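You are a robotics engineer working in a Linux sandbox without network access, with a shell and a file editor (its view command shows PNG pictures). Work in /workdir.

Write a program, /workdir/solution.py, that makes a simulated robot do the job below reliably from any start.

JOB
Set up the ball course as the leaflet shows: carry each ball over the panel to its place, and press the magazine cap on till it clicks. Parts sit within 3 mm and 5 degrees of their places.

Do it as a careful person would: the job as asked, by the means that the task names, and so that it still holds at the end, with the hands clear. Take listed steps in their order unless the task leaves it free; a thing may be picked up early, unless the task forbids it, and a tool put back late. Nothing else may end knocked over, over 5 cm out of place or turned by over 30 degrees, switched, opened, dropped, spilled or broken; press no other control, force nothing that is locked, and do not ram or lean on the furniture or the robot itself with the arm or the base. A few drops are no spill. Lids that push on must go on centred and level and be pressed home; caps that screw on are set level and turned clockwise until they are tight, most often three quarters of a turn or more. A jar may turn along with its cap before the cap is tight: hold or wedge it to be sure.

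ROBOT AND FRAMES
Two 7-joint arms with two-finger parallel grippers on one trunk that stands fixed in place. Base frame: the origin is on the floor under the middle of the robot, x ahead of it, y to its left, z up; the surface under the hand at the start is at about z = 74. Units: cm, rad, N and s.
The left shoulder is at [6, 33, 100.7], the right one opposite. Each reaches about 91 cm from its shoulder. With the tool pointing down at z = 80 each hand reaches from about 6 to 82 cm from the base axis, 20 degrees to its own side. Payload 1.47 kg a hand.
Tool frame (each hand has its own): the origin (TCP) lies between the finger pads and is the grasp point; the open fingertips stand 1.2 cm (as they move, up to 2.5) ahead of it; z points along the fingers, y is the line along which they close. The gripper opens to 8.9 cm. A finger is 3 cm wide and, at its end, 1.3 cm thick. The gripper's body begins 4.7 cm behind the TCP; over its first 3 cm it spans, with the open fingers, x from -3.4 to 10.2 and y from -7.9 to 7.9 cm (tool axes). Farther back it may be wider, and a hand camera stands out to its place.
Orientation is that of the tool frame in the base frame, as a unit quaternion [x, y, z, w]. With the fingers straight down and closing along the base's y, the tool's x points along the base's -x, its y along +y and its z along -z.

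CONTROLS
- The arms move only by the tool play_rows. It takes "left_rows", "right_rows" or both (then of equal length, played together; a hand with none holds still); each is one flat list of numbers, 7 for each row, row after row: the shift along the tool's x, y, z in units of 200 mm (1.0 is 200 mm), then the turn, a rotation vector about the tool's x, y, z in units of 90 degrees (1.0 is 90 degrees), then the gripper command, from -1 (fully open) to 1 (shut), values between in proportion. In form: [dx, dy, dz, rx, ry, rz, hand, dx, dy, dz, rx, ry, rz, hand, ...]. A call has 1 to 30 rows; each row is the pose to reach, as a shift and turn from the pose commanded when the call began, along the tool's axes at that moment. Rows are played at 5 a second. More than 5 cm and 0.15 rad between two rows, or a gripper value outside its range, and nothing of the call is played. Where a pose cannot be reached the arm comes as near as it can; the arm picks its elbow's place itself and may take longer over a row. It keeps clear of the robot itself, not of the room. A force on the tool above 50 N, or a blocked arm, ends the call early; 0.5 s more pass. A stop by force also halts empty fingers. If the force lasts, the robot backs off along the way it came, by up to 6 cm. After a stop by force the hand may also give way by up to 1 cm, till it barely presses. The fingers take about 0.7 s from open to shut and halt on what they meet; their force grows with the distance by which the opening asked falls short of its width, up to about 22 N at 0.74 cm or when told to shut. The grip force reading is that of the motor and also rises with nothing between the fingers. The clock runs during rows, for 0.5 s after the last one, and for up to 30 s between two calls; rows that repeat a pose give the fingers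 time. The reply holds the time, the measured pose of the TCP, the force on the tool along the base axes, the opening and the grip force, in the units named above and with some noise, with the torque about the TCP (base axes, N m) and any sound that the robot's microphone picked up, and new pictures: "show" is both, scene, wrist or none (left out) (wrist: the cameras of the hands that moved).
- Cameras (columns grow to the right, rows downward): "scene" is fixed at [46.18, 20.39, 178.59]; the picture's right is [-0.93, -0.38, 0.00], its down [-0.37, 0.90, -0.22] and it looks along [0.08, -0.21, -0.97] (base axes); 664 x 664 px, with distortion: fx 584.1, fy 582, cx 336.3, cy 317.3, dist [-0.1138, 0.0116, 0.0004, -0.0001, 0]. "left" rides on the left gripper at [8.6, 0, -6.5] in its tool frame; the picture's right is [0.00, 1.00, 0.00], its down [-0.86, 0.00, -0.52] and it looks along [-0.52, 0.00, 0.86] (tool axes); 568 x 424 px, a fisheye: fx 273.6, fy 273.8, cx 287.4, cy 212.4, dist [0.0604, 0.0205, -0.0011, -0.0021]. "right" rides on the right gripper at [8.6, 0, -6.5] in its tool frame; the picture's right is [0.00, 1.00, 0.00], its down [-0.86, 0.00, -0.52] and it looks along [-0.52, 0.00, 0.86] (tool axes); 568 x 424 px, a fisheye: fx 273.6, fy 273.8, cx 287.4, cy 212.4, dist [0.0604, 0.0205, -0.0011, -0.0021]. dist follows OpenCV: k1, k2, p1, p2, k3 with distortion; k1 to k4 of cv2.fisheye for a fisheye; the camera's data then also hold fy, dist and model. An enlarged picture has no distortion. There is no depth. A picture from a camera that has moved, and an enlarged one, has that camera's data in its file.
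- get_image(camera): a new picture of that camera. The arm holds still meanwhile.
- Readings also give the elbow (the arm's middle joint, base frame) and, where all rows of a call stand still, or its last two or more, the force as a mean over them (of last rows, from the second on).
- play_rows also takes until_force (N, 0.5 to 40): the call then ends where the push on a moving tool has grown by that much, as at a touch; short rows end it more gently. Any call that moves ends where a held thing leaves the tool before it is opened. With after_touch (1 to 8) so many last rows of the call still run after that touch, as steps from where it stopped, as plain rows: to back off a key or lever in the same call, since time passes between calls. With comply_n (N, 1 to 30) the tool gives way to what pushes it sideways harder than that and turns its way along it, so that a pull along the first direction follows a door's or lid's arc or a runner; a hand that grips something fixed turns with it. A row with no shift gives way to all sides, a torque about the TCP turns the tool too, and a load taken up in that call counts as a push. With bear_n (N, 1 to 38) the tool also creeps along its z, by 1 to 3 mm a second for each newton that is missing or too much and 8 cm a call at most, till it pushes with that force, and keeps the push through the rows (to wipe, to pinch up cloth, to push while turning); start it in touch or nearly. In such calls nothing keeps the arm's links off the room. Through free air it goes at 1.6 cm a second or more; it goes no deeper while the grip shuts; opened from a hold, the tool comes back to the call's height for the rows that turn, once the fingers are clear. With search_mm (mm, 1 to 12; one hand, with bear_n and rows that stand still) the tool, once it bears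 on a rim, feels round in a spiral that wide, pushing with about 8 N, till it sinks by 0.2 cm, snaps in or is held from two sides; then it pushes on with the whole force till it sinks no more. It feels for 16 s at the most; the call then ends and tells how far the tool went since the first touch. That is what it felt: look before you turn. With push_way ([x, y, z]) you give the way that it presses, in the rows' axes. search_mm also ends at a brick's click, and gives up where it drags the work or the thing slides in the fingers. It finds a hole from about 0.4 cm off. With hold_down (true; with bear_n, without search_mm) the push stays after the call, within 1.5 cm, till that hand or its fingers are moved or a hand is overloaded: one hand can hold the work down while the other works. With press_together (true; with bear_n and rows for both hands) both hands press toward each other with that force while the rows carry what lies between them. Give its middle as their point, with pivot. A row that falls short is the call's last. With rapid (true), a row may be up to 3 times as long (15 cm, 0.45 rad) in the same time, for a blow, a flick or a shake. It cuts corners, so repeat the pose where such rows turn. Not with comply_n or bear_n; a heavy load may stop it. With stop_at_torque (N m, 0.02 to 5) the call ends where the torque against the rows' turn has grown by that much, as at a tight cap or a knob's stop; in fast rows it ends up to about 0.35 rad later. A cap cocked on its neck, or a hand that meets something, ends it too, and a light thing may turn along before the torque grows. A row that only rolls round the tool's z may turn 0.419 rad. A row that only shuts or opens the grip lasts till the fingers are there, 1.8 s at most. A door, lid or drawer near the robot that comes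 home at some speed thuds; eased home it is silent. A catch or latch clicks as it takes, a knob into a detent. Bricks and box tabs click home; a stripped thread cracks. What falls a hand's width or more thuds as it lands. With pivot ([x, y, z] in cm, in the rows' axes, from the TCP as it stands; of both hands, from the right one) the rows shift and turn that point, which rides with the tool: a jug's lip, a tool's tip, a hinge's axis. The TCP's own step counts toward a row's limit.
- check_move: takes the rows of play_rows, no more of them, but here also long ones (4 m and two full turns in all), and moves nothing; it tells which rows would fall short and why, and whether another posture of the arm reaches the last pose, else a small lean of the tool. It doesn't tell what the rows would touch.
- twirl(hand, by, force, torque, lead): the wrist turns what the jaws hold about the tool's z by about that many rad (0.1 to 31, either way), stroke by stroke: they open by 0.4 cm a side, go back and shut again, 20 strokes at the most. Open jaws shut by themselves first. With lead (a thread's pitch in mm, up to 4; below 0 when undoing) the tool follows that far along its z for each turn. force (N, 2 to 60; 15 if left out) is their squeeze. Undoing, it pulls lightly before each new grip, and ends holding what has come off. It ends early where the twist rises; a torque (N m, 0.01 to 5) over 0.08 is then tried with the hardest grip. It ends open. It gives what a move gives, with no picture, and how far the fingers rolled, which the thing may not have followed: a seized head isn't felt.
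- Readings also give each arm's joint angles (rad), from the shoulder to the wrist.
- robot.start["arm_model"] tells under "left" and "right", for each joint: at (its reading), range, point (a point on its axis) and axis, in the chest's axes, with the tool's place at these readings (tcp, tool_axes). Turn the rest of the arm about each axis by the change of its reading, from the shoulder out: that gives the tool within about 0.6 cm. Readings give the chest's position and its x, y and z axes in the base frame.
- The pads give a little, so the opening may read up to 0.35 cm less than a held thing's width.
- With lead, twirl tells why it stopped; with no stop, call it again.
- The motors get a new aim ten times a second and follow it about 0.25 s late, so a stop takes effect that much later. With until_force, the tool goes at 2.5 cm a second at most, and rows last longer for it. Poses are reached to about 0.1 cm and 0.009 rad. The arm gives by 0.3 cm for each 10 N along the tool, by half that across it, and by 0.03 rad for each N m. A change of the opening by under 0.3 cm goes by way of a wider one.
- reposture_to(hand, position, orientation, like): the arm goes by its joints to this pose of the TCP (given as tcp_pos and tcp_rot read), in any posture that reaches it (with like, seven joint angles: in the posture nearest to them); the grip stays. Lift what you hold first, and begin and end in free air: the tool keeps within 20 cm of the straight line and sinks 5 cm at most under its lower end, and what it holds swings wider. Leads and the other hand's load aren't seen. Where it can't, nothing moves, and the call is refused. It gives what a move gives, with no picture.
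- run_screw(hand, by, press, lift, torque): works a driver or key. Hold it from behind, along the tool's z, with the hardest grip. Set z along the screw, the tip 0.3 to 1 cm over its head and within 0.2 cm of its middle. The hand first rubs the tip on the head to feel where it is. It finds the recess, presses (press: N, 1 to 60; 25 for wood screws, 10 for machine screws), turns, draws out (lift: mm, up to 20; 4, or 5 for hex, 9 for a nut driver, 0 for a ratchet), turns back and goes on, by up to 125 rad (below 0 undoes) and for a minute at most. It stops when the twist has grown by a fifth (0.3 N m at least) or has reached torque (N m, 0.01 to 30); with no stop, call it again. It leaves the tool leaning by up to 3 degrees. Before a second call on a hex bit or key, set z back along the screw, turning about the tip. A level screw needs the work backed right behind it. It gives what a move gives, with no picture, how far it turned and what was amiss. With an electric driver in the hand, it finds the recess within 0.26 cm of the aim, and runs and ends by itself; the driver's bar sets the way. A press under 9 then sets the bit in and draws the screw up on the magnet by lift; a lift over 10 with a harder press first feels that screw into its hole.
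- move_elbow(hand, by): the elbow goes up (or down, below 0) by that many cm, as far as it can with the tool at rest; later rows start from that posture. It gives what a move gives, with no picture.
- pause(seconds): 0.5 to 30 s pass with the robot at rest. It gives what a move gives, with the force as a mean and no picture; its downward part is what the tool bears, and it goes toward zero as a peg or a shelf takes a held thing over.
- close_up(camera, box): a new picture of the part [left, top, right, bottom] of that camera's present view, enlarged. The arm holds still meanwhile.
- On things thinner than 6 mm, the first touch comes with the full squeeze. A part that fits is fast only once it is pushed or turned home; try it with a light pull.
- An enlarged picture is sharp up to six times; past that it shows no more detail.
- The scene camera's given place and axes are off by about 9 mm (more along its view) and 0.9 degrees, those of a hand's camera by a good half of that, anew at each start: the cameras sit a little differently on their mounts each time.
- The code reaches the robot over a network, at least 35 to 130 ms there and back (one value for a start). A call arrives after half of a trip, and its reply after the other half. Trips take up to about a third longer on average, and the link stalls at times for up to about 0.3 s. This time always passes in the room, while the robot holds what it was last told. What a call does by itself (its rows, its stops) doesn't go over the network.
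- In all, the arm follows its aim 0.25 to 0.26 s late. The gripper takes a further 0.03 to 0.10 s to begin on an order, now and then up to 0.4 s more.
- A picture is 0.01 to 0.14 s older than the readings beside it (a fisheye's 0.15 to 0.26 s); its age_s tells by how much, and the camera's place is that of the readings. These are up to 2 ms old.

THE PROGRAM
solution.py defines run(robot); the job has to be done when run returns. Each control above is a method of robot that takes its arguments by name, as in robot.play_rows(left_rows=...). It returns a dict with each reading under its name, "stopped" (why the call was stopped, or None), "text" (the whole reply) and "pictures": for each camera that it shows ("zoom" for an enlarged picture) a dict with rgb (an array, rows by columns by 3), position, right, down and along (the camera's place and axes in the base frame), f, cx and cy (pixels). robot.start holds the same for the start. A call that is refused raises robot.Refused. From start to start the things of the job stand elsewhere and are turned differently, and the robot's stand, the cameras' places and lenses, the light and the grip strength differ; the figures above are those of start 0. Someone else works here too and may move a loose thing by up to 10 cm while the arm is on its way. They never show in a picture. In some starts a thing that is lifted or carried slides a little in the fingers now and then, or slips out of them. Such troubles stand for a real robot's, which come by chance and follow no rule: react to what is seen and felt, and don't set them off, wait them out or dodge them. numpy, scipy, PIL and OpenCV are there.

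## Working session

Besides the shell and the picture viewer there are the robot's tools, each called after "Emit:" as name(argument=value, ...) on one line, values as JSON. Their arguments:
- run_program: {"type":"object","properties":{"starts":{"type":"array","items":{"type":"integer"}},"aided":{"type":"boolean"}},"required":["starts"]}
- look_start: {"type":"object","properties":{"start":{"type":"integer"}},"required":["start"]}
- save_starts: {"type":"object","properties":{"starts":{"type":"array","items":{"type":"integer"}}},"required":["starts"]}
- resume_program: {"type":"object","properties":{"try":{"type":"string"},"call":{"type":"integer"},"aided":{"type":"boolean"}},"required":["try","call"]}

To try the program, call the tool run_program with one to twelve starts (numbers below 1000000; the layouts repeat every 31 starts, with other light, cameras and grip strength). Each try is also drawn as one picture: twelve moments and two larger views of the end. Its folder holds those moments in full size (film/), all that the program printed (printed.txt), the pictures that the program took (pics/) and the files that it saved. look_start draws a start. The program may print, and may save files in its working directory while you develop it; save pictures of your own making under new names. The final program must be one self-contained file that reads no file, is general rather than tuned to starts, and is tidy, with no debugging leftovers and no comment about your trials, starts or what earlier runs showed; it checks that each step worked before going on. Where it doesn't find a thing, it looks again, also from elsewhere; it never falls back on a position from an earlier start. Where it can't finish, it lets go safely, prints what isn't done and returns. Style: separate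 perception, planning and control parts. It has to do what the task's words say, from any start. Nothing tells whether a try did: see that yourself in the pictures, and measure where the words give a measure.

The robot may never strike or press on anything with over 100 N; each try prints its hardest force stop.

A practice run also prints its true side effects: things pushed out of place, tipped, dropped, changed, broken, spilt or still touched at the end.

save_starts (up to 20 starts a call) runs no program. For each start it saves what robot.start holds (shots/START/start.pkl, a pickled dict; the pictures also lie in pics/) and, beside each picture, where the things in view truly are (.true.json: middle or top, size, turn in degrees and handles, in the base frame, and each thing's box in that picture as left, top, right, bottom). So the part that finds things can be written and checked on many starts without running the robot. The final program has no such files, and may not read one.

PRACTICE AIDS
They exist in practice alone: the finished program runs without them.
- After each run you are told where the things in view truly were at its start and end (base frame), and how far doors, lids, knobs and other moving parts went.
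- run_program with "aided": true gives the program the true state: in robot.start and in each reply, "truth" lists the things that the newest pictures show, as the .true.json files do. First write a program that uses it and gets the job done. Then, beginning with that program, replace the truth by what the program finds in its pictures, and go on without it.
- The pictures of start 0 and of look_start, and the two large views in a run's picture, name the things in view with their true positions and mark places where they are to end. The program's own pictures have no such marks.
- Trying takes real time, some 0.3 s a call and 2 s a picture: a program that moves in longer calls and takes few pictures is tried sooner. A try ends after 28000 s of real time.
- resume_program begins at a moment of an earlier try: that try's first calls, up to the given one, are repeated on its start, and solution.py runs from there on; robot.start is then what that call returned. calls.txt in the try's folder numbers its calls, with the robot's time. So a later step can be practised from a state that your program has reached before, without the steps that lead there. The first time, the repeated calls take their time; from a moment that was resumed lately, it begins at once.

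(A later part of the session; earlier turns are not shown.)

Emit:
run_program(starts=[235,236,237,238,240,243,246,247,239,242,248,252], aided=true)

```text
start 235: the program ran to its end; ended at 443 s after 286 calls; force stops 0; side effects: none; picture: runs/035_start235/film.png
truly, at the start (base frame, cm): magazine tube middle [72.8, -9.1, 80.1], turned 53.0 degrees; tall ball stand middle [69.7, 0.7, 79.4], turned 144.0 degrees; short ball stand middle [37.9, 10.3, 77.4], turned 165.0 degrees; hurdle plate middle [45.4, -10.7, 79.0], turned -91.0 degrees; practice ball middle [48.0, -22.7, 75.9], turned 61.0 degrees; practice ball middle [40.3, -24.0, 75.9], turned 81.0 degrees; practice ball middle [73.7, -21.9, 75.9], turned 82.0 degrees; practice ball middle [58.3, -51.7, 75.9], turned -47.0 degrees; practice ball middle [40.4, -41.0, 75.9], turned 47.0 degrees; magazine cap middle [62.6, 17.6, 74.9], turned 140.0 degrees; parts rack middle [45.6, -3.7, 75.3], turned -91.0 degrees; ball rack middle [56.5, -38.5, 74.5], turned -90.0 degrees
truly, at the end (base frame, cm): magazine tube middle [60.5, 1.5, 83.7], turned 63.0 degrees; tall ball stand middle [64.5, -21.0, 82.8], turned 135.0 degrees; short ball stand middle [56.5, -21.0, 80.8], turned 124.0 degrees; hurdle plate middle [60.6, -10.0, 81.2], turned 180.0 degrees; practice ball middle [60.4, 1.4, 79.5], turned 73.0 degrees; practice ball middle [60.6, 1.6, 83.3], turned 96.0 degrees; practice ball middle [64.5, -21.0, 89.6], turned -27.0 degrees; practice ball middle [56.5, -21.0, 85.6], turned 56.0 degrees; magazine cap middle [60.5, 1.5, 89.9], turned 130.0 degrees
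The ball course is set up.
real 716 cpu 88

start 236: the program ran to its end; ended at 450 s after 290 calls; force stops 0; side effects: none; picture: runs/035_start236/film.png
truly, at the start (base frame, cm): magazine tube middle [64.3, 31.0, 80.1], turned -156.0 degrees; tall ball stand middle [65.1, 18.3, 79.4], turned -97.0 degrees; short ball stand middle [33.8, 8.8, 77.4], turned 177.0 degrees; hurdle plate middle [42.0, 14.5, 79.0], turned -104.0 degrees; practice ball middle [42.4, -10.7, 75.9], turned 159.0 degrees; practice ball middle [34.3, -18.8, 75.9], turned 130.0 degrees; practice ball middle [59.4, -37.6, 75.9], turned -160.0 degrees; practice ball middle [45.6, -37.3, 75.9], turned -81.0 degrees; practice ball middle [66.2, 1.6, 75.9], turned -151.0 degrees; magazine cap middle [48.8, 43.1, 74.9], turned 117.0 degrees; ball rack middle [51.5, -23.5, 74.5], turned -90.0 degrees; parts rack middle [43.7, 21.3, 75.3], turned -104.0 degrees
truly, at the end (base frame, cm): magazine tube middle [55.5, 16.6, 83.7], turned -177.0 degrees; tall ball stand middle [59.5, -6.0, 82.8], turned -123.0 degrees; short ball stand middle [51.5, -6.0, 80.8], turned -178.0 degrees; hurdle plate middle [55.6, 5.0, 81.2], turned -180.0 degrees; practice ball middle [55.6, 16.7, 79.5], turned 169.0 degrees; practice ball middle [55.4, 16.5, 83.3], turned 170.0 degrees; practice ball middle [59.5, -6.0, 89.6], turned -42.0 degrees; practice ball middle [51.5, -6.0, 85.6], turned 159.0 degrees; magazine cap middle [55.5, 16.6, 89.9], turned 84.0 degrees
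The ball course is set up.
real 744 cpu 92

start 237: the program ran to its end; ended at 501 s after 304 calls; force stops 0; side effects: none; picture: runs/035_start237/film.png
truly, at the start (base frame, cm): magazine tube middle [65.8, 27.9, 80.1], turned 149.0 degrees; tall ball stand middle [33.1, 22.1, 79.4], turned -32.0 degrees; short ball stand middle [48.9, 32.6, 77.4], turned 152.0 degrees; hurdle plate middle [41.4, 8.1, 79.0], turned -89.0 degrees; practice ball middle [36.3, -32.8, 75.9], turned -60.0 degrees; practice ball middle [38.0, -8.4, 75.9], turned 128.0 degrees; practice ball middle [66.5, -22.6, 75.9], turned 87.0 degrees; practice ball middle [66.1, -15.9, 75.9], turned -46.0 degrees; practice ball middle [45.1, -16.0, 75.9], turned 147.0 degrees; magazine cap middle [69.1, 8.8, 74.9], turned 164.0 degrees; parts rack middle [41.3, 15.1, 75.3], turned -89.0 degrees; ball rack middle [51.5, -28.5, 74.5], turned -90.0 degrees; ring binder middle [77.5, -57.0, 89.9], turned -90.0 degrees
truly, at the end (base frame, cm): magazine tube middle [55.5, 11.5, 83.7], turned 129.0 degrees; tall ball stand middle [59.5, -11.0, 82.8], turned -72.0 degrees; short ball stand middle [51.5, -11.0, 80.8], turned 103.0 degrees; hurdle plate middle [55.6, 0.0, 81.2], turned -180.0 degrees; practice ball middle [55.4, 11.7, 79.5], turned -21.0 degrees; practice ball middle [55.5, 11.4, 83.3], turned 158.0 degrees; practice ball middle [59.5, -11.0, 89.6], turned 4.0 degrees; practice ball middle [51.5, -11.0, 85.6], turned 176.0 degrees; magazine cap middle [55.5, 11.5, 89.9], turned 154.0 degrees
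The ball course is set up.
real 918 cpu 146

start 238: the program ran to its end; ended at 443 s after 288 calls; force stops 0; side effects: none; picture: runs/035_start238/film.png
truly, at the start (base frame, cm): magazine tube middle [84.1, 34.7, 80.1], turned 38.0 degrees; tall ball stand middle [69.6, 20.2, 79.4], turned -21.0 degrees; short ball stand middle [74.5, 28.0, 77.4], turned -86.0 degrees; hurdle plate middle [42.7, 9.8, 79.0], turned -85.0 degrees; practice ball middle [54.7, -35.7, 75.9], turned -129.0 degrees; practice ball middle [70.5, -12.6, 75.9], turned -124.0 degrees; practice ball middle [50.2, -5.3, 75.9], turned -57.0 degrees; practice ball middle [74.3, -27.6, 75.9], turned 132.0 degrees; practice ball middle [41.5, -15.6, 75.9], turned -144.0 degrees; magazine cap middle [58.6, 30.0, 74.9], turned 88.0 degrees; ball rack middle [56.5, -23.5, 74.5], turned -90.0 degrees; parts rack middle [42.1, 16.7, 75.3], turned -85.0 degrees
truly, at the end (base frame, cm): magazine tube middle [60.5, 16.5, 83.7], turned 18.0 degrees; tall ball stand middle [64.5, -6.0, 82.8], turned -51.0 degrees; short ball stand middle [56.5, -6.0, 80.8], turned -156.0 degrees; hurdle plate middle [60.6, 5.0, 81.2], turned 0.0 degrees; practice ball middle [60.6, 16.6, 79.5], turned -89.0 degrees; practice ball middle [60.5, 16.4, 83.3], turned -48.0 degrees; practice ball middle [64.5, -6.0, 89.6], turned 161.0 degrees; practice ball middle [56.5, -6.0, 85.6], turned -144.0 degrees; magazine cap middle [60.5, 16.5, 89.9], turned 17.0 degrees
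The ball course is set up.
real 772 cpu 99

start 240: the program ran to its end; ended at 474 s after 291 calls; force stops 0; side effects: none; picture: runs/035_start240/film.png
truly, at the start (base frame, cm): magazine tube middle [54.2, 46.9, 80.1], turned 17.0 degrees; tall ball stand middle [74.0, 28.3, 79.4], turned -46.0 degrees; short ball stand middle [44.3, 41.3, 77.4], turned 93.0 degrees; hurdle plate middle [46.9, 16.8, 79.0], turned -90.0 degrees; practice ball middle [69.8, -29.0, 75.9], turned -165.0 degrees; practice ball middle [48.6, 5.0, 75.9], turned -137.0 degrees; practice ball middle [50.9, -33.2, 75.9], turned 100.0 degrees; practice ball middle [46.3, -16.3, 75.9], turned 115.0 degrees; practice ball middle [55.4, 7.2, 75.9], turned -161.0 degrees; magazine cap middle [62.9, 40.1, 74.9], turned -136.0 degrees; parts rack middle [46.9, 23.8, 75.3], turned -90.0 degrees; leaflet middle [90.7, 19.4, 87.3], turned -90.0 degrees; ball rack middle [61.5, -18.5, 74.5], turned -90.0 degrees
truly, at the end (base frame, cm): magazine tube middle [65.5, 21.5, 83.7], turned -14.0 degrees; tall ball stand middle [69.5, -1.0, 82.8], turned -82.0 degrees; short ball stand middle [61.5, -1.0, 80.8], turned 53.0 degrees; hurdle plate middle [65.5, 10.0, 81.2], turned 0.0 degrees; practice ball middle [65.3, 21.4, 79.5], turned 161.0 degrees; practice ball middle [69.5, -1.0, 89.6], turned 126.0 degrees; practice ball middle [61.5, -1.0, 85.6], turned -131.0 degrees; magazine cap middle [65.5, 21.5, 89.9], turned -165.0 degrees
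The ball course is set up.
real 803 cpu 105

start 243: the program ran to its end; ended at 473 s after 292 calls; force stops 0; side effects: none; picture: runs/035_start243/film.png
truly, at the start (base frame, cm): magazine tube middle [60.5, 22.8, 80.1], turned -59.0 degrees; tall ball stand middle [39.5, 10.2, 79.4], turned 178.0 degrees; short ball stand middle [49.2, 28.1, 77.4], turned 49.0 degrees; hurdle plate middle [33.0, 1.4, 79.0], turned -86.0 degrees; practice ball middle [39.4, -11.9, 75.9], turned -151.0 degrees; practice ball middle [32.8, -22.4, 75.9], turned 95.0 degrees; practice ball middle [40.3, -18.5, 75.9], turned 1.0 degrees; practice ball middle [49.9, -44.2, 75.9], turned -54.0 degrees; practice ball middle [63.0, -34.2, 75.9], turned 30.0 degrees; magazine cap middle [32.2, 27.5, 74.9], turned 61.0 degrees; parts rack middle [32.6, 8.4, 75.3], turned -86.0 degrees; ball rack middle [46.5, -33.5, 74.5], turned -90.0 degrees; leaflet middle [79.9, -13.2, 87.3], turned -87.0 degrees
truly, at the end (base frame, cm): magazine tube middle [50.5, 6.6, 83.7], turned -79.0 degrees; tall ball stand middle [54.5, -16.0, 82.8], turned 158.0 degrees; short ball stand middle [46.5, -16.0, 80.8], turned 9.0 degrees; hurdle plate middle [50.6, -5.0, 81.2], turned -180.0 degrees; practice ball middle [50.6, 6.4, 79.5], turned -110.0 degrees; practice ball middle [50.4, 6.7, 83.3], turned 115.0 degrees; practice ball middle [50.6, 6.5, 87.1], turned 43.0 degrees; practice ball middle [54.5, -16.0, 89.6], turned 26.0 degrees; practice ball middle [46.5, -16.0, 85.6], turned 51.0 degrees; magazine cap middle [50.5, 6.6, 89.9], turned 62.0 degrees; ball rack middle [46.5, -33.5, 74.5], turned -90.0 degrees
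The ball course is set up.
real 770 cpu 95

start 246: the program ran to its end; ended at 543 s after 335 calls; force stops 0; side effects: none; picture: runs/035_start246/film.png
truly, at the start (base frame, cm): magazine tube middle [66.7, 17.7, 80.1], turned 19.0 degrees; tall ball stand middle [40.9, 2.4, 79.4], turned -167.0 degrees; short ball stand middle [31.6, 31.6, 77.4], turned 64.0 degrees; hurdle plate middle [33.0, 6.7, 79.0], turned -84.0 degrees; practice ball middle [46.8, -40.1, 75.9], turned 153.0 degrees; practice ball middle [40.0, -5.0, 75.9], turned -135.0 degrees; practice ball middle [66.4, -23.1, 75.9], turned 179.0 degrees; practice ball middle [59.2, -24.7, 75.9], turned 117.0 degrees; practice ball middle [35.1, -12.0, 75.9], turned 125.0 degrees; magazine cap middle [50.1, 34.3, 74.9], turned 167.0 degrees; ball rack middle [46.5, -28.5, 74.5], turned -90.0 degrees; parts rack middle [32.2, 13.7, 75.3], turned -84.0 degrees; leaflet middle [81.9, -11.4, 87.3], turned -92.0 degrees
truly, at the end (base frame, cm): magazine tube middle [50.5, 11.5, 83.7], turned 0.0 degrees; tall ball stand middle [54.5, -11.0, 82.8], turned 162.0 degrees; short ball stand middle [46.5, -11.0, 80.8], turned 13.0 degrees; hurdle plate middle [50.5, 0.0, 81.2], turned 0.0 degrees; practice ball middle [50.7, 11.4, 79.5], turned -92.0 degrees; practice ball middle [50.4, 11.5, 83.3], turned -104.0 degrees; practice ball middle [54.5, -11.0, 89.6], turned 157.0 degrees; practice ball middle [46.5, -11.0, 85.6], turned 105.0 degrees; magazine cap middle [50.5, 11.5, 89.9], turned 127.0 degrees; ball rack middle [46.5, -28.5, 74.5], turned -90.0 degrees
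The ball course is set up.
real 938 cpu 147

start 247: the program ran to its end; ended at 543 s after 293 calls; force stops 0; side effects: none; picture: runs/035_start247/film.png
truly, at the start (base frame, cm): magazine tube middle [73.2, 32.4, 80.1], turned 83.0 degrees; tall ball stand middle [77.4, 10.8, 79.4], turned 6.0 degrees; short ball stand middle [66.7, 38.9, 77.4], turned -2.0 degrees; hurdle plate middle [46.0, 16.7, 79.0], turned -88.0 degrees; practice ball middle [57.0, -22.9, 76.4], turned -117.0 degrees; practice ball middle [76.9, -15.3, 75.9], turned -122.0 degrees; practice ball middle [54.8, 0.5, 75.9], turned -161.0 degrees; practice ball middle [55.5, -9.6, 75.9], turned -92.0 degrees; practice ball middle [45.0, -29.3, 75.9], turned 60.0 degrees; magazine cap middle [55.9, 28.4, 74.9], turned 106.0 degrees; parts rack middle [45.7, 23.7, 75.3], turned -88.0 degrees; ball rack middle [60.8, -27.8, 74.5], turned -83.0 degrees
truly, at the end (base frame, cm): magazine tube middle [65.5, 16.6, 83.7], turned 62.0 degrees; tall ball stand middle [69.5, -6.0, 82.8], turned -4.0 degrees; short ball stand middle [61.5, -6.0, 80.8], turned -52.0 degrees; hurdle plate middle [65.5, 5.0, 81.2], turned 0.0 degrees; practice ball middle [65.6, 16.6, 79.5], turned -145.0 degrees; practice ball middle [65.3, 16.6, 83.3], turned -64.0 degrees; practice ball middle [69.5, -6.0, 89.6], turned -63.0 degrees; practice ball middle [61.5, -6.0, 85.6], turned 81.0 degrees; magazine cap middle [65.5, 16.6, 89.9], turned 106.0 degrees; parts rack middle [45.7, 23.7, 75.3], turned -88.0 degrees
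The ball course is set up.
real 983 cpu 201

start 239: the program ran to its end; ended at 586 s after 323 calls; force stops 0; side effects: none; picture: runs/035_start239/film.png
truly, at the start (base frame, cm): magazine tube middle [62.0, 22.5, 80.1], turned 61.0 degrees; tall ball stand middle [47.3, 39.2, 79.4], turned 13.0 degrees; short ball stand middle [63.9, 13.4, 77.4], turned -23.0 degrees; hurdle plate middle [35.7, 10.2, 79.0], turned -100.0 degrees; practice ball middle [60.4, -6.3, 75.9], turned 99.0 degrees; practice ball middle [39.8, -0.4, 75.9], turned -167.0 degrees; practice ball middle [31.6, -6.0, 75.9], turned 148.0 degrees; practice ball middle [53.9, -39.9, 75.9], turned -135.0 degrees; practice ball middle [31.5, -13.3, 75.9], turned 116.0 degrees; magazine cap middle [62.3, 3.5, 74.9], turned 147.0 degrees; ball rack middle [46.5, -23.5, 74.5], turned -90.0 degrees; parts rack middle [37.0, 17.1, 75.3], turned -100.0 degrees; leaflet middle [80.4, 14.5, 87.3], turned -89.0 degrees
truly, at the end (base frame, cm): magazine tube middle [50.4, 16.5, 83.7], turned 50.0 degrees; tall ball stand middle [54.5, -5.9, 82.8], turned -36.0 degrees; short ball stand middle [46.5, -6.0, 80.8], turned -53.0 degrees; hurdle plate middle [50.6, 5.0, 81.2], turned -180.0 degrees; practice ball middle [50.5, 16.4, 79.5], turned 85.0 degrees; practice ball middle [50.4, 16.7, 83.3], turned 177.0 degrees; practice ball middle [54.5, -5.9, 89.6], turned -105.0 degrees; practice ball middle [46.5, -6.0, 85.6], turned 106.0 degrees; magazine cap middle [50.4, 16.5, 89.9], turned 137.0 degrees
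The ball course is set up.
real 1153 cpu 287

start 242: the program ran to its end; ended at 530 s after 336 calls; force stops 0; side effects: none; picture: runs/035_start242/film.png
truly, at the start (base frame, cm): magazine tube middle [61.4, 35.7, 80.1], turned -121.0 degrees; tall ball stand middle [75.0, 15.7, 79.4], turned 57.0 degrees; short ball stand middle [48.7, -7.5, 77.4], turned -87.0 degrees; hurdle plate middle [53.0, 9.8, 79.0], turned -84.0 degrees; practice ball middle [47.8, -26.3, 75.9], turned 153.0 degrees; practice ball middle [79.5, -28.1, 75.9], turned -65.0 degrees; practice ball middle [48.3, -15.6, 75.9], turned -114.0 degrees; practice ball middle [46.6, -33.0, 75.9], turned -21.0 degrees; practice ball middle [71.2, -40.0, 75.9], turned 167.0 degrees; magazine cap middle [79.2, -2.8, 74.9], turned -178.0 degrees; parts rack middle [52.3, 16.8, 75.3], turned -84.0 degrees; ball rack middle [61.5, -28.5, 74.5], turned -90.0 degrees
truly, at the end (base frame, cm): magazine tube middle [65.5, 11.5, 83.7], turned -141.0 degrees; tall ball stand middle [69.5, -11.0, 82.8], turned 107.0 degrees; short ball stand middle [61.5, -11.0, 80.8], turned -97.0 degrees; hurdle plate middle [65.6, 0.1, 81.2], turned -180.0 degrees; practice ball middle [65.5, 11.4, 79.5], turned -173.0 degrees; practice ball middle [65.5, 11.7, 83.3], turned -23.0 degrees; practice ball middle [69.5, -11.0, 89.6], turned -1.0 degrees; practice ball middle [61.5, -11.0, 85.6], turned -113.0 degrees; magazine cap middle [65.5, 11.5, 89.9], turned -129.0 degrees
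The ball course is set up.
real 913 cpu 126

start 248: the program ran to its end; ended at 507 s after 316 calls; force stops 0; side effects: none; picture: runs/035_start248/film.png
truly, at the start (base frame, cm): magazine tube middle [66.1, 31.1, 80.1], turned -91.0 degrees; tall ball stand middle [53.0, 34.3, 79.4], turned -29.0 degrees; short ball stand middle [53.6, 22.7, 75.5], turned 85.0 degrees; hurdle plate middle [47.5, 8.4, 79.0], turned -89.0 degrees; practice ball middle [47.4, -15.9, 75.9], turned 104.0 degrees; practice ball middle [83.4, -13.8, 75.9], turned -177.0 degrees; practice ball middle [54.9, -17.2, 75.9], turned 60.0 degrees; practice ball middle [48.0, -4.2, 75.9], turned 62.0 degrees; practice ball middle [60.7, -44.3, 75.9], turned 19.0 degrees; magazine cap middle [82.0, 22.3, 74.9], turned 174.0 degrees; parts rack middle [47.3, 15.4, 75.3], turned -89.0 degrees; ball rack middle [61.5, -28.5, 74.5], turned -90.0 degrees
truly, at the end (base frame, cm): magazine tube middle [65.5, 11.5, 83.7], turned -111.0 degrees; tall ball stand middle [69.5, -11.0, 82.8], turned -59.0 degrees; short ball stand middle [61.5, -11.0, 80.8], turned 107.0 degrees; hurdle plate middle [65.6, 0.1, 81.2], turned -180.0 degrees; practice ball middle [65.6, 11.4, 79.5], turned 132.0 degrees; practice ball middle [65.4, 11.6, 83.3], turned -156.0 degrees; practice ball middle [69.5, -11.0, 89.6], turned 61.0 degrees; practice ball middle [61.5, -11.0, 85.6], turned 49.0 degrees; magazine cap middle [65.5, 11.5, 89.9], turned 163.0 degrees
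Setback: the tube does not show at its place.
The ball course is set up.
real 898 cpu 142

start 252: the program ran to its end; ended at 479 s after 317 calls; force stops 0; side effects: none; picture: runs/035_start252/film.png
truly, at the start (base frame, cm): magazine tube middle [79.5, 11.6, 80.1], turned 157.0 degrees; tall ball stand middle [55.0, 12.5, 79.4], turned 88.0 degrees; short ball stand middle [48.9, 34.2, 77.4], turned -89.0 degrees; hurdle plate middle [45.5, -1.2, 79.0], turned -94.0 degrees; practice ball middle [55.1, -11.0, 75.9], turned 21.0 degrees; practice ball middle [48.3, -17.0, 75.9], turned 57.0 degrees; practice ball middle [71.6, -39.4, 76.4], turned 9.0 degrees; practice ball middle [48.0, -23.5, 75.9], turned -3.0 degrees; practice ball middle [77.2, -12.2, 75.9], turned 121.0 degrees; magazine cap middle [54.5, 25.6, 74.9], turned -126.0 degrees; parts rack middle [46.0, 5.8, 75.3], turned -94.0 degrees; ball rack middle [63.3, -32.1, 74.5], turned -103.0 degrees
truly, at the end (base frame, cm): magazine tube middle [65.5, 11.6, 83.7], turned 157.0 degrees; tall ball stand middle [69.5, -11.0, 82.8], turned 58.0 degrees; short ball stand middle [61.5, -11.0, 80.8], turned -122.0 degrees; hurdle plate middle [65.6, 0.1, 81.2], turned -180.0 degrees; practice ball middle [65.6, 11.7, 79.5], turned -8.0 degrees; practice ball middle [65.4, 11.5, 83.3], turned 88.0 degrees; practice ball middle [69.5, -11.0, 89.6], turned 8.0 degrees; practice ball middle [61.5, -11.0, 85.6], turned 149.0 degrees; magazine cap middle [65.5, 11.6, 89.9], turned -148.0 degrees
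The ball course is set up.
real 825 cpu 106
```

```bash
cd /workdir && ls && cat build.sh && wc -l src/*.py && grep -B12 Setback runs/035_start248/dev.log | cut -c1-220
```

```text
build.sh
dev
pics
runs
shots
solution.py
src
src_v1
src_v2
src_v3
start0
v
#!/bin/sh
cd /workdir
if [ "$1" = final ]; then cat src/[a-z]_*.py > solution.py; else cat src/[a-z]_*.py dev/rec.py > solution.py; fi
python3 -c "import ast;ast.parse(open('solution.py').read())"
   240 src/a_head.py
   282 src/b_things.py
   297 src/c_views.py
   240 src/d_find.py
    83 src/e_kin.py
   417 src/f_plan.py
   129 src/g_control.py
   548 src/h_job.py
  2236 total
 68 117   watch right [ 59. -11.  93.  75.  71.   0.]
 70 117    ex tube 2vz 0.60 0.75 [-0.4 -0.3  0. ] [0. 0. 0.] at [65.47 11.51 82.73] TERR [-0.4  0.1  1.3] t0
 70 117    ex tube 2vz 0.60 0.75 [-0.4 -0.3  0. ] [0. 0. 0.] at [65.47 11.51 82.73] TERR [-0.4  0.1  1.3] t0
 70 117    ex tube 2vz 0.28 0.47 [  1.   -0.4 -44.2] [ -0. -13.  -0.] at [65.6  11.5  80.71] TERR [  0.    0.  -18.9] t0
 70 117   grip [ 0.03 -0.   11.1 ] [-0.2 -0.  -0. ] [ 0. -0. -0.] open 4.67
 76 127   over [-1.1 -0.2  4.2] F [ 1.1  0.5 -0.6]
 77 129    call play_rows None stopped in row 7 (left hand): the force on the tool changed by as much as was asked; the c
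 79 129    ex tube 2vz 0.57 0.66 [ 0.5 -0.5  0.1] [-2. -5.  0.] at [65.45 11.44 77.76] TERR [-0.4 -0.4  1.6] t0
 79 129    ex tube 2vz 0.57 0.66 [ 0.5 -0.5  0.1] [-2. -5.  0.] at [65.45 11.44 77.76] TERR [-0.4 -0.4  1.6] t0
 79 129    ex tube 2vz 0.19 0.21 [  1.3  -0.5 -12.7] [  2. -17.  -0.] at [65.55 11.45 78.88] TERR [-0.2 -0.6 12.8] t0
 79 129   grip [ 0.1  -0.   11.09] [ 0.7  0.  -0.1] [-0.  5. -0.] open 4.67
 83 135    ex tube 2vz 0.49 0.72 [-0.9 -3.2 -0.4] [-4. -1.  0.] at [65.38 11.16 77.72] TERR [-1.2 -3.1  1.2] t0
 83 135 >> Setback: the tube does not show at its place.
```

```bash
cd /workdir && grep -A25 Setback runs/035_start248/dev.log | cut -c1-220; cat runs/035_start248/printed.txt | tail -20
```

```text
 83 135 >> Setback: the tube does not show at its place.
102 158    ex hurdle plate 9v 0.85 0.96 [0.7 0.3 0. ] [0. 0. 1.] at [65.58  0.08 76.92] TERR [-0.2 -0.2 -0.3] t0
102 158    ex ball rack 9v 0.73 0.96 [ 0. -0. -0.] [ 0.  0. -2.] at [ 61.51 -28.48  74.  ]
102 158    ex parts rack 9v 0.60 0.48 [ 0.2 -0.1 -0. ] [-0.  0.  0.] at [47.34 15.38 74.  ]
102 158    ex tube 9v 0.51 0.62 [ 0.5  2.4 -0. ] [ 0. -0.  0.] at [65.43 11.39 77.71] TERR [-0.7 -0.7  1.1] t0
102 158    ex tube 9v 0.54 0.60 [ 0.4  1.1 -1.1] [ 5. -0. -0.] at [65.47 11.5  77.61] TERR [-0.3  0.1  0.1] t0
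102 158    ex tube 9v 0.55 0.58 [-0.1 -0.3  0. ] [ 0.  0. -0.] at [65.48 11.51 77.6 ] TERR [-0.2  0.1 -0. ] t0
102 158    ex tube 9v 0.54 0.59 [-0.1 -0.1  0.2] [-0.  0. -0.] at [65.47 11.5  77.61] TERR [-0.3  0.   0.1] t0
102 158    ex tube 9v 0.26 0.44 [ -8.2 -29.8  -0. ] [-0.  0. -0.] at [65.68 12.06 77.  ] TERR [ 1.8  5.6 -6. ] t0
102 158    ex tube 9v 0.54 0.58 [-2.1 -5.5  6.1] [-0.  1. -0.] at [65.46 11.5  77.61] TERR [-0.3  0.1  0.1] t0
102 158    ex tube 9v 0.30 0.46 [-4.  -1.6  0. ] [ 0. -0.  0.] at [65.6  11.88 77.  ] TERR [ 1.   3.8 -6. ] t0
102 158    ex tube 9v 0.54 0.58 [-1.3 -3.7  6.1] [-0.  0. -0.] at [65.47 11.51 77.61] TERR [-0.3  0.1  0.1] t0
102 158    ex tube 9v 0.11 0.13 [-21.4  19.7   0. ] [ 0. -0. -0.] at [59.86 11.   77.  ] TERR [-56.4  -5.   -6. ] t0
102 158    ex tube 9v 0.09 0.27 [-10.4  24.2  -0. ] [-0.  0.  0.] at [64.96  9.96 77.  ] TERR [ -5.4 -15.4  -6. ] t0
102 158    ex tube 9v 0.04 0.21 [  0.8 -14.5  -0. ] [-0.  0.  0.] at [ 50.08 -65.91  74.  ] TERR [-154.2 -774.1  -36. ] t0
102 158    ex tube 9v 0.14 0.63 [-13.3   8.5   0. ] [ -0.   0. 150.] at [54.75 33.62 76.34] TERR [-119.5  161.4  -73.6] t0
102 158    ex tube 9v 0.09 0.37 [ 1.6 -9.4  0. ] [ 0. -0.  6.] at [49.07 11.87 76.34] TERR [-143.7   61.1  -73.6] t0
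102 158    ex tube 9v 0.13 0.57 [ -7.4 -40.3   0. ] [   0.   -0. -338.] at [ 57.26 -69.93  76.34] TERR [-142.5 -804.4  -73.6] t0
102 158    ex tube 9v 0.19 0.56 [-4.5 42.7  0. ] [  -0.    0. -319.] at [ 36.54 -65.25  76.34] TERR [-229.2 -776.3  -73.6] t0
102 158    ex tube 9v 0.18 0.55 [-0.  -0.3  0.3] [ 2. 15. -0.] at [ 36.54 -65.29  76.37] TERR [-229.2 -776.7  -74.2] t0
102 158    ex tube 9v 0.10 0.51 [3.4 0.9 0. ] [-0. -0.  2.] at [63.44 35.63 76.34] TERR [-81.6 241.1 -73.6] t0
102 158    ex tall stand 9v 0.87 0.88 [ 0. -0.  0.] [ 0. -0.  0.] at [52.96 34.36 74.  ] TERR [-0.4  0.5  0. ] t0
102 158    ex tall stand 9v 0.89 0.87 [0.4 1.9 0.7] [21. -5. -0.] at [53.   34.55 74.07] TERR [-0.3  1.3  0.7] t0
102 158    ex short stand 9v 0.69 1.55 [ 0.2  0.  -0. ] [ 0.  0. -1.] at [50.33 23.26 74.77] TERR [-0.1 -0.4  0.4] t77
102 158    ex short stand 9v 0.69 1.55 [-0.   0.1 -0.1] [ 0. -0. -1.] at [50.33 23.26 74.76] TERR [-0.1 -0.4  0.4] t77
102 158    ex cap 9v 0.83 1.00 [ 0.3  0.  -0. ] [-0.  0. -0.] at [82.1  22.42 74.  ] TERR [ 1.   1.2 -0. ] t0
Setback: the tube does not show at its place.
The ball course is set up.
real 898 cpu 142
```

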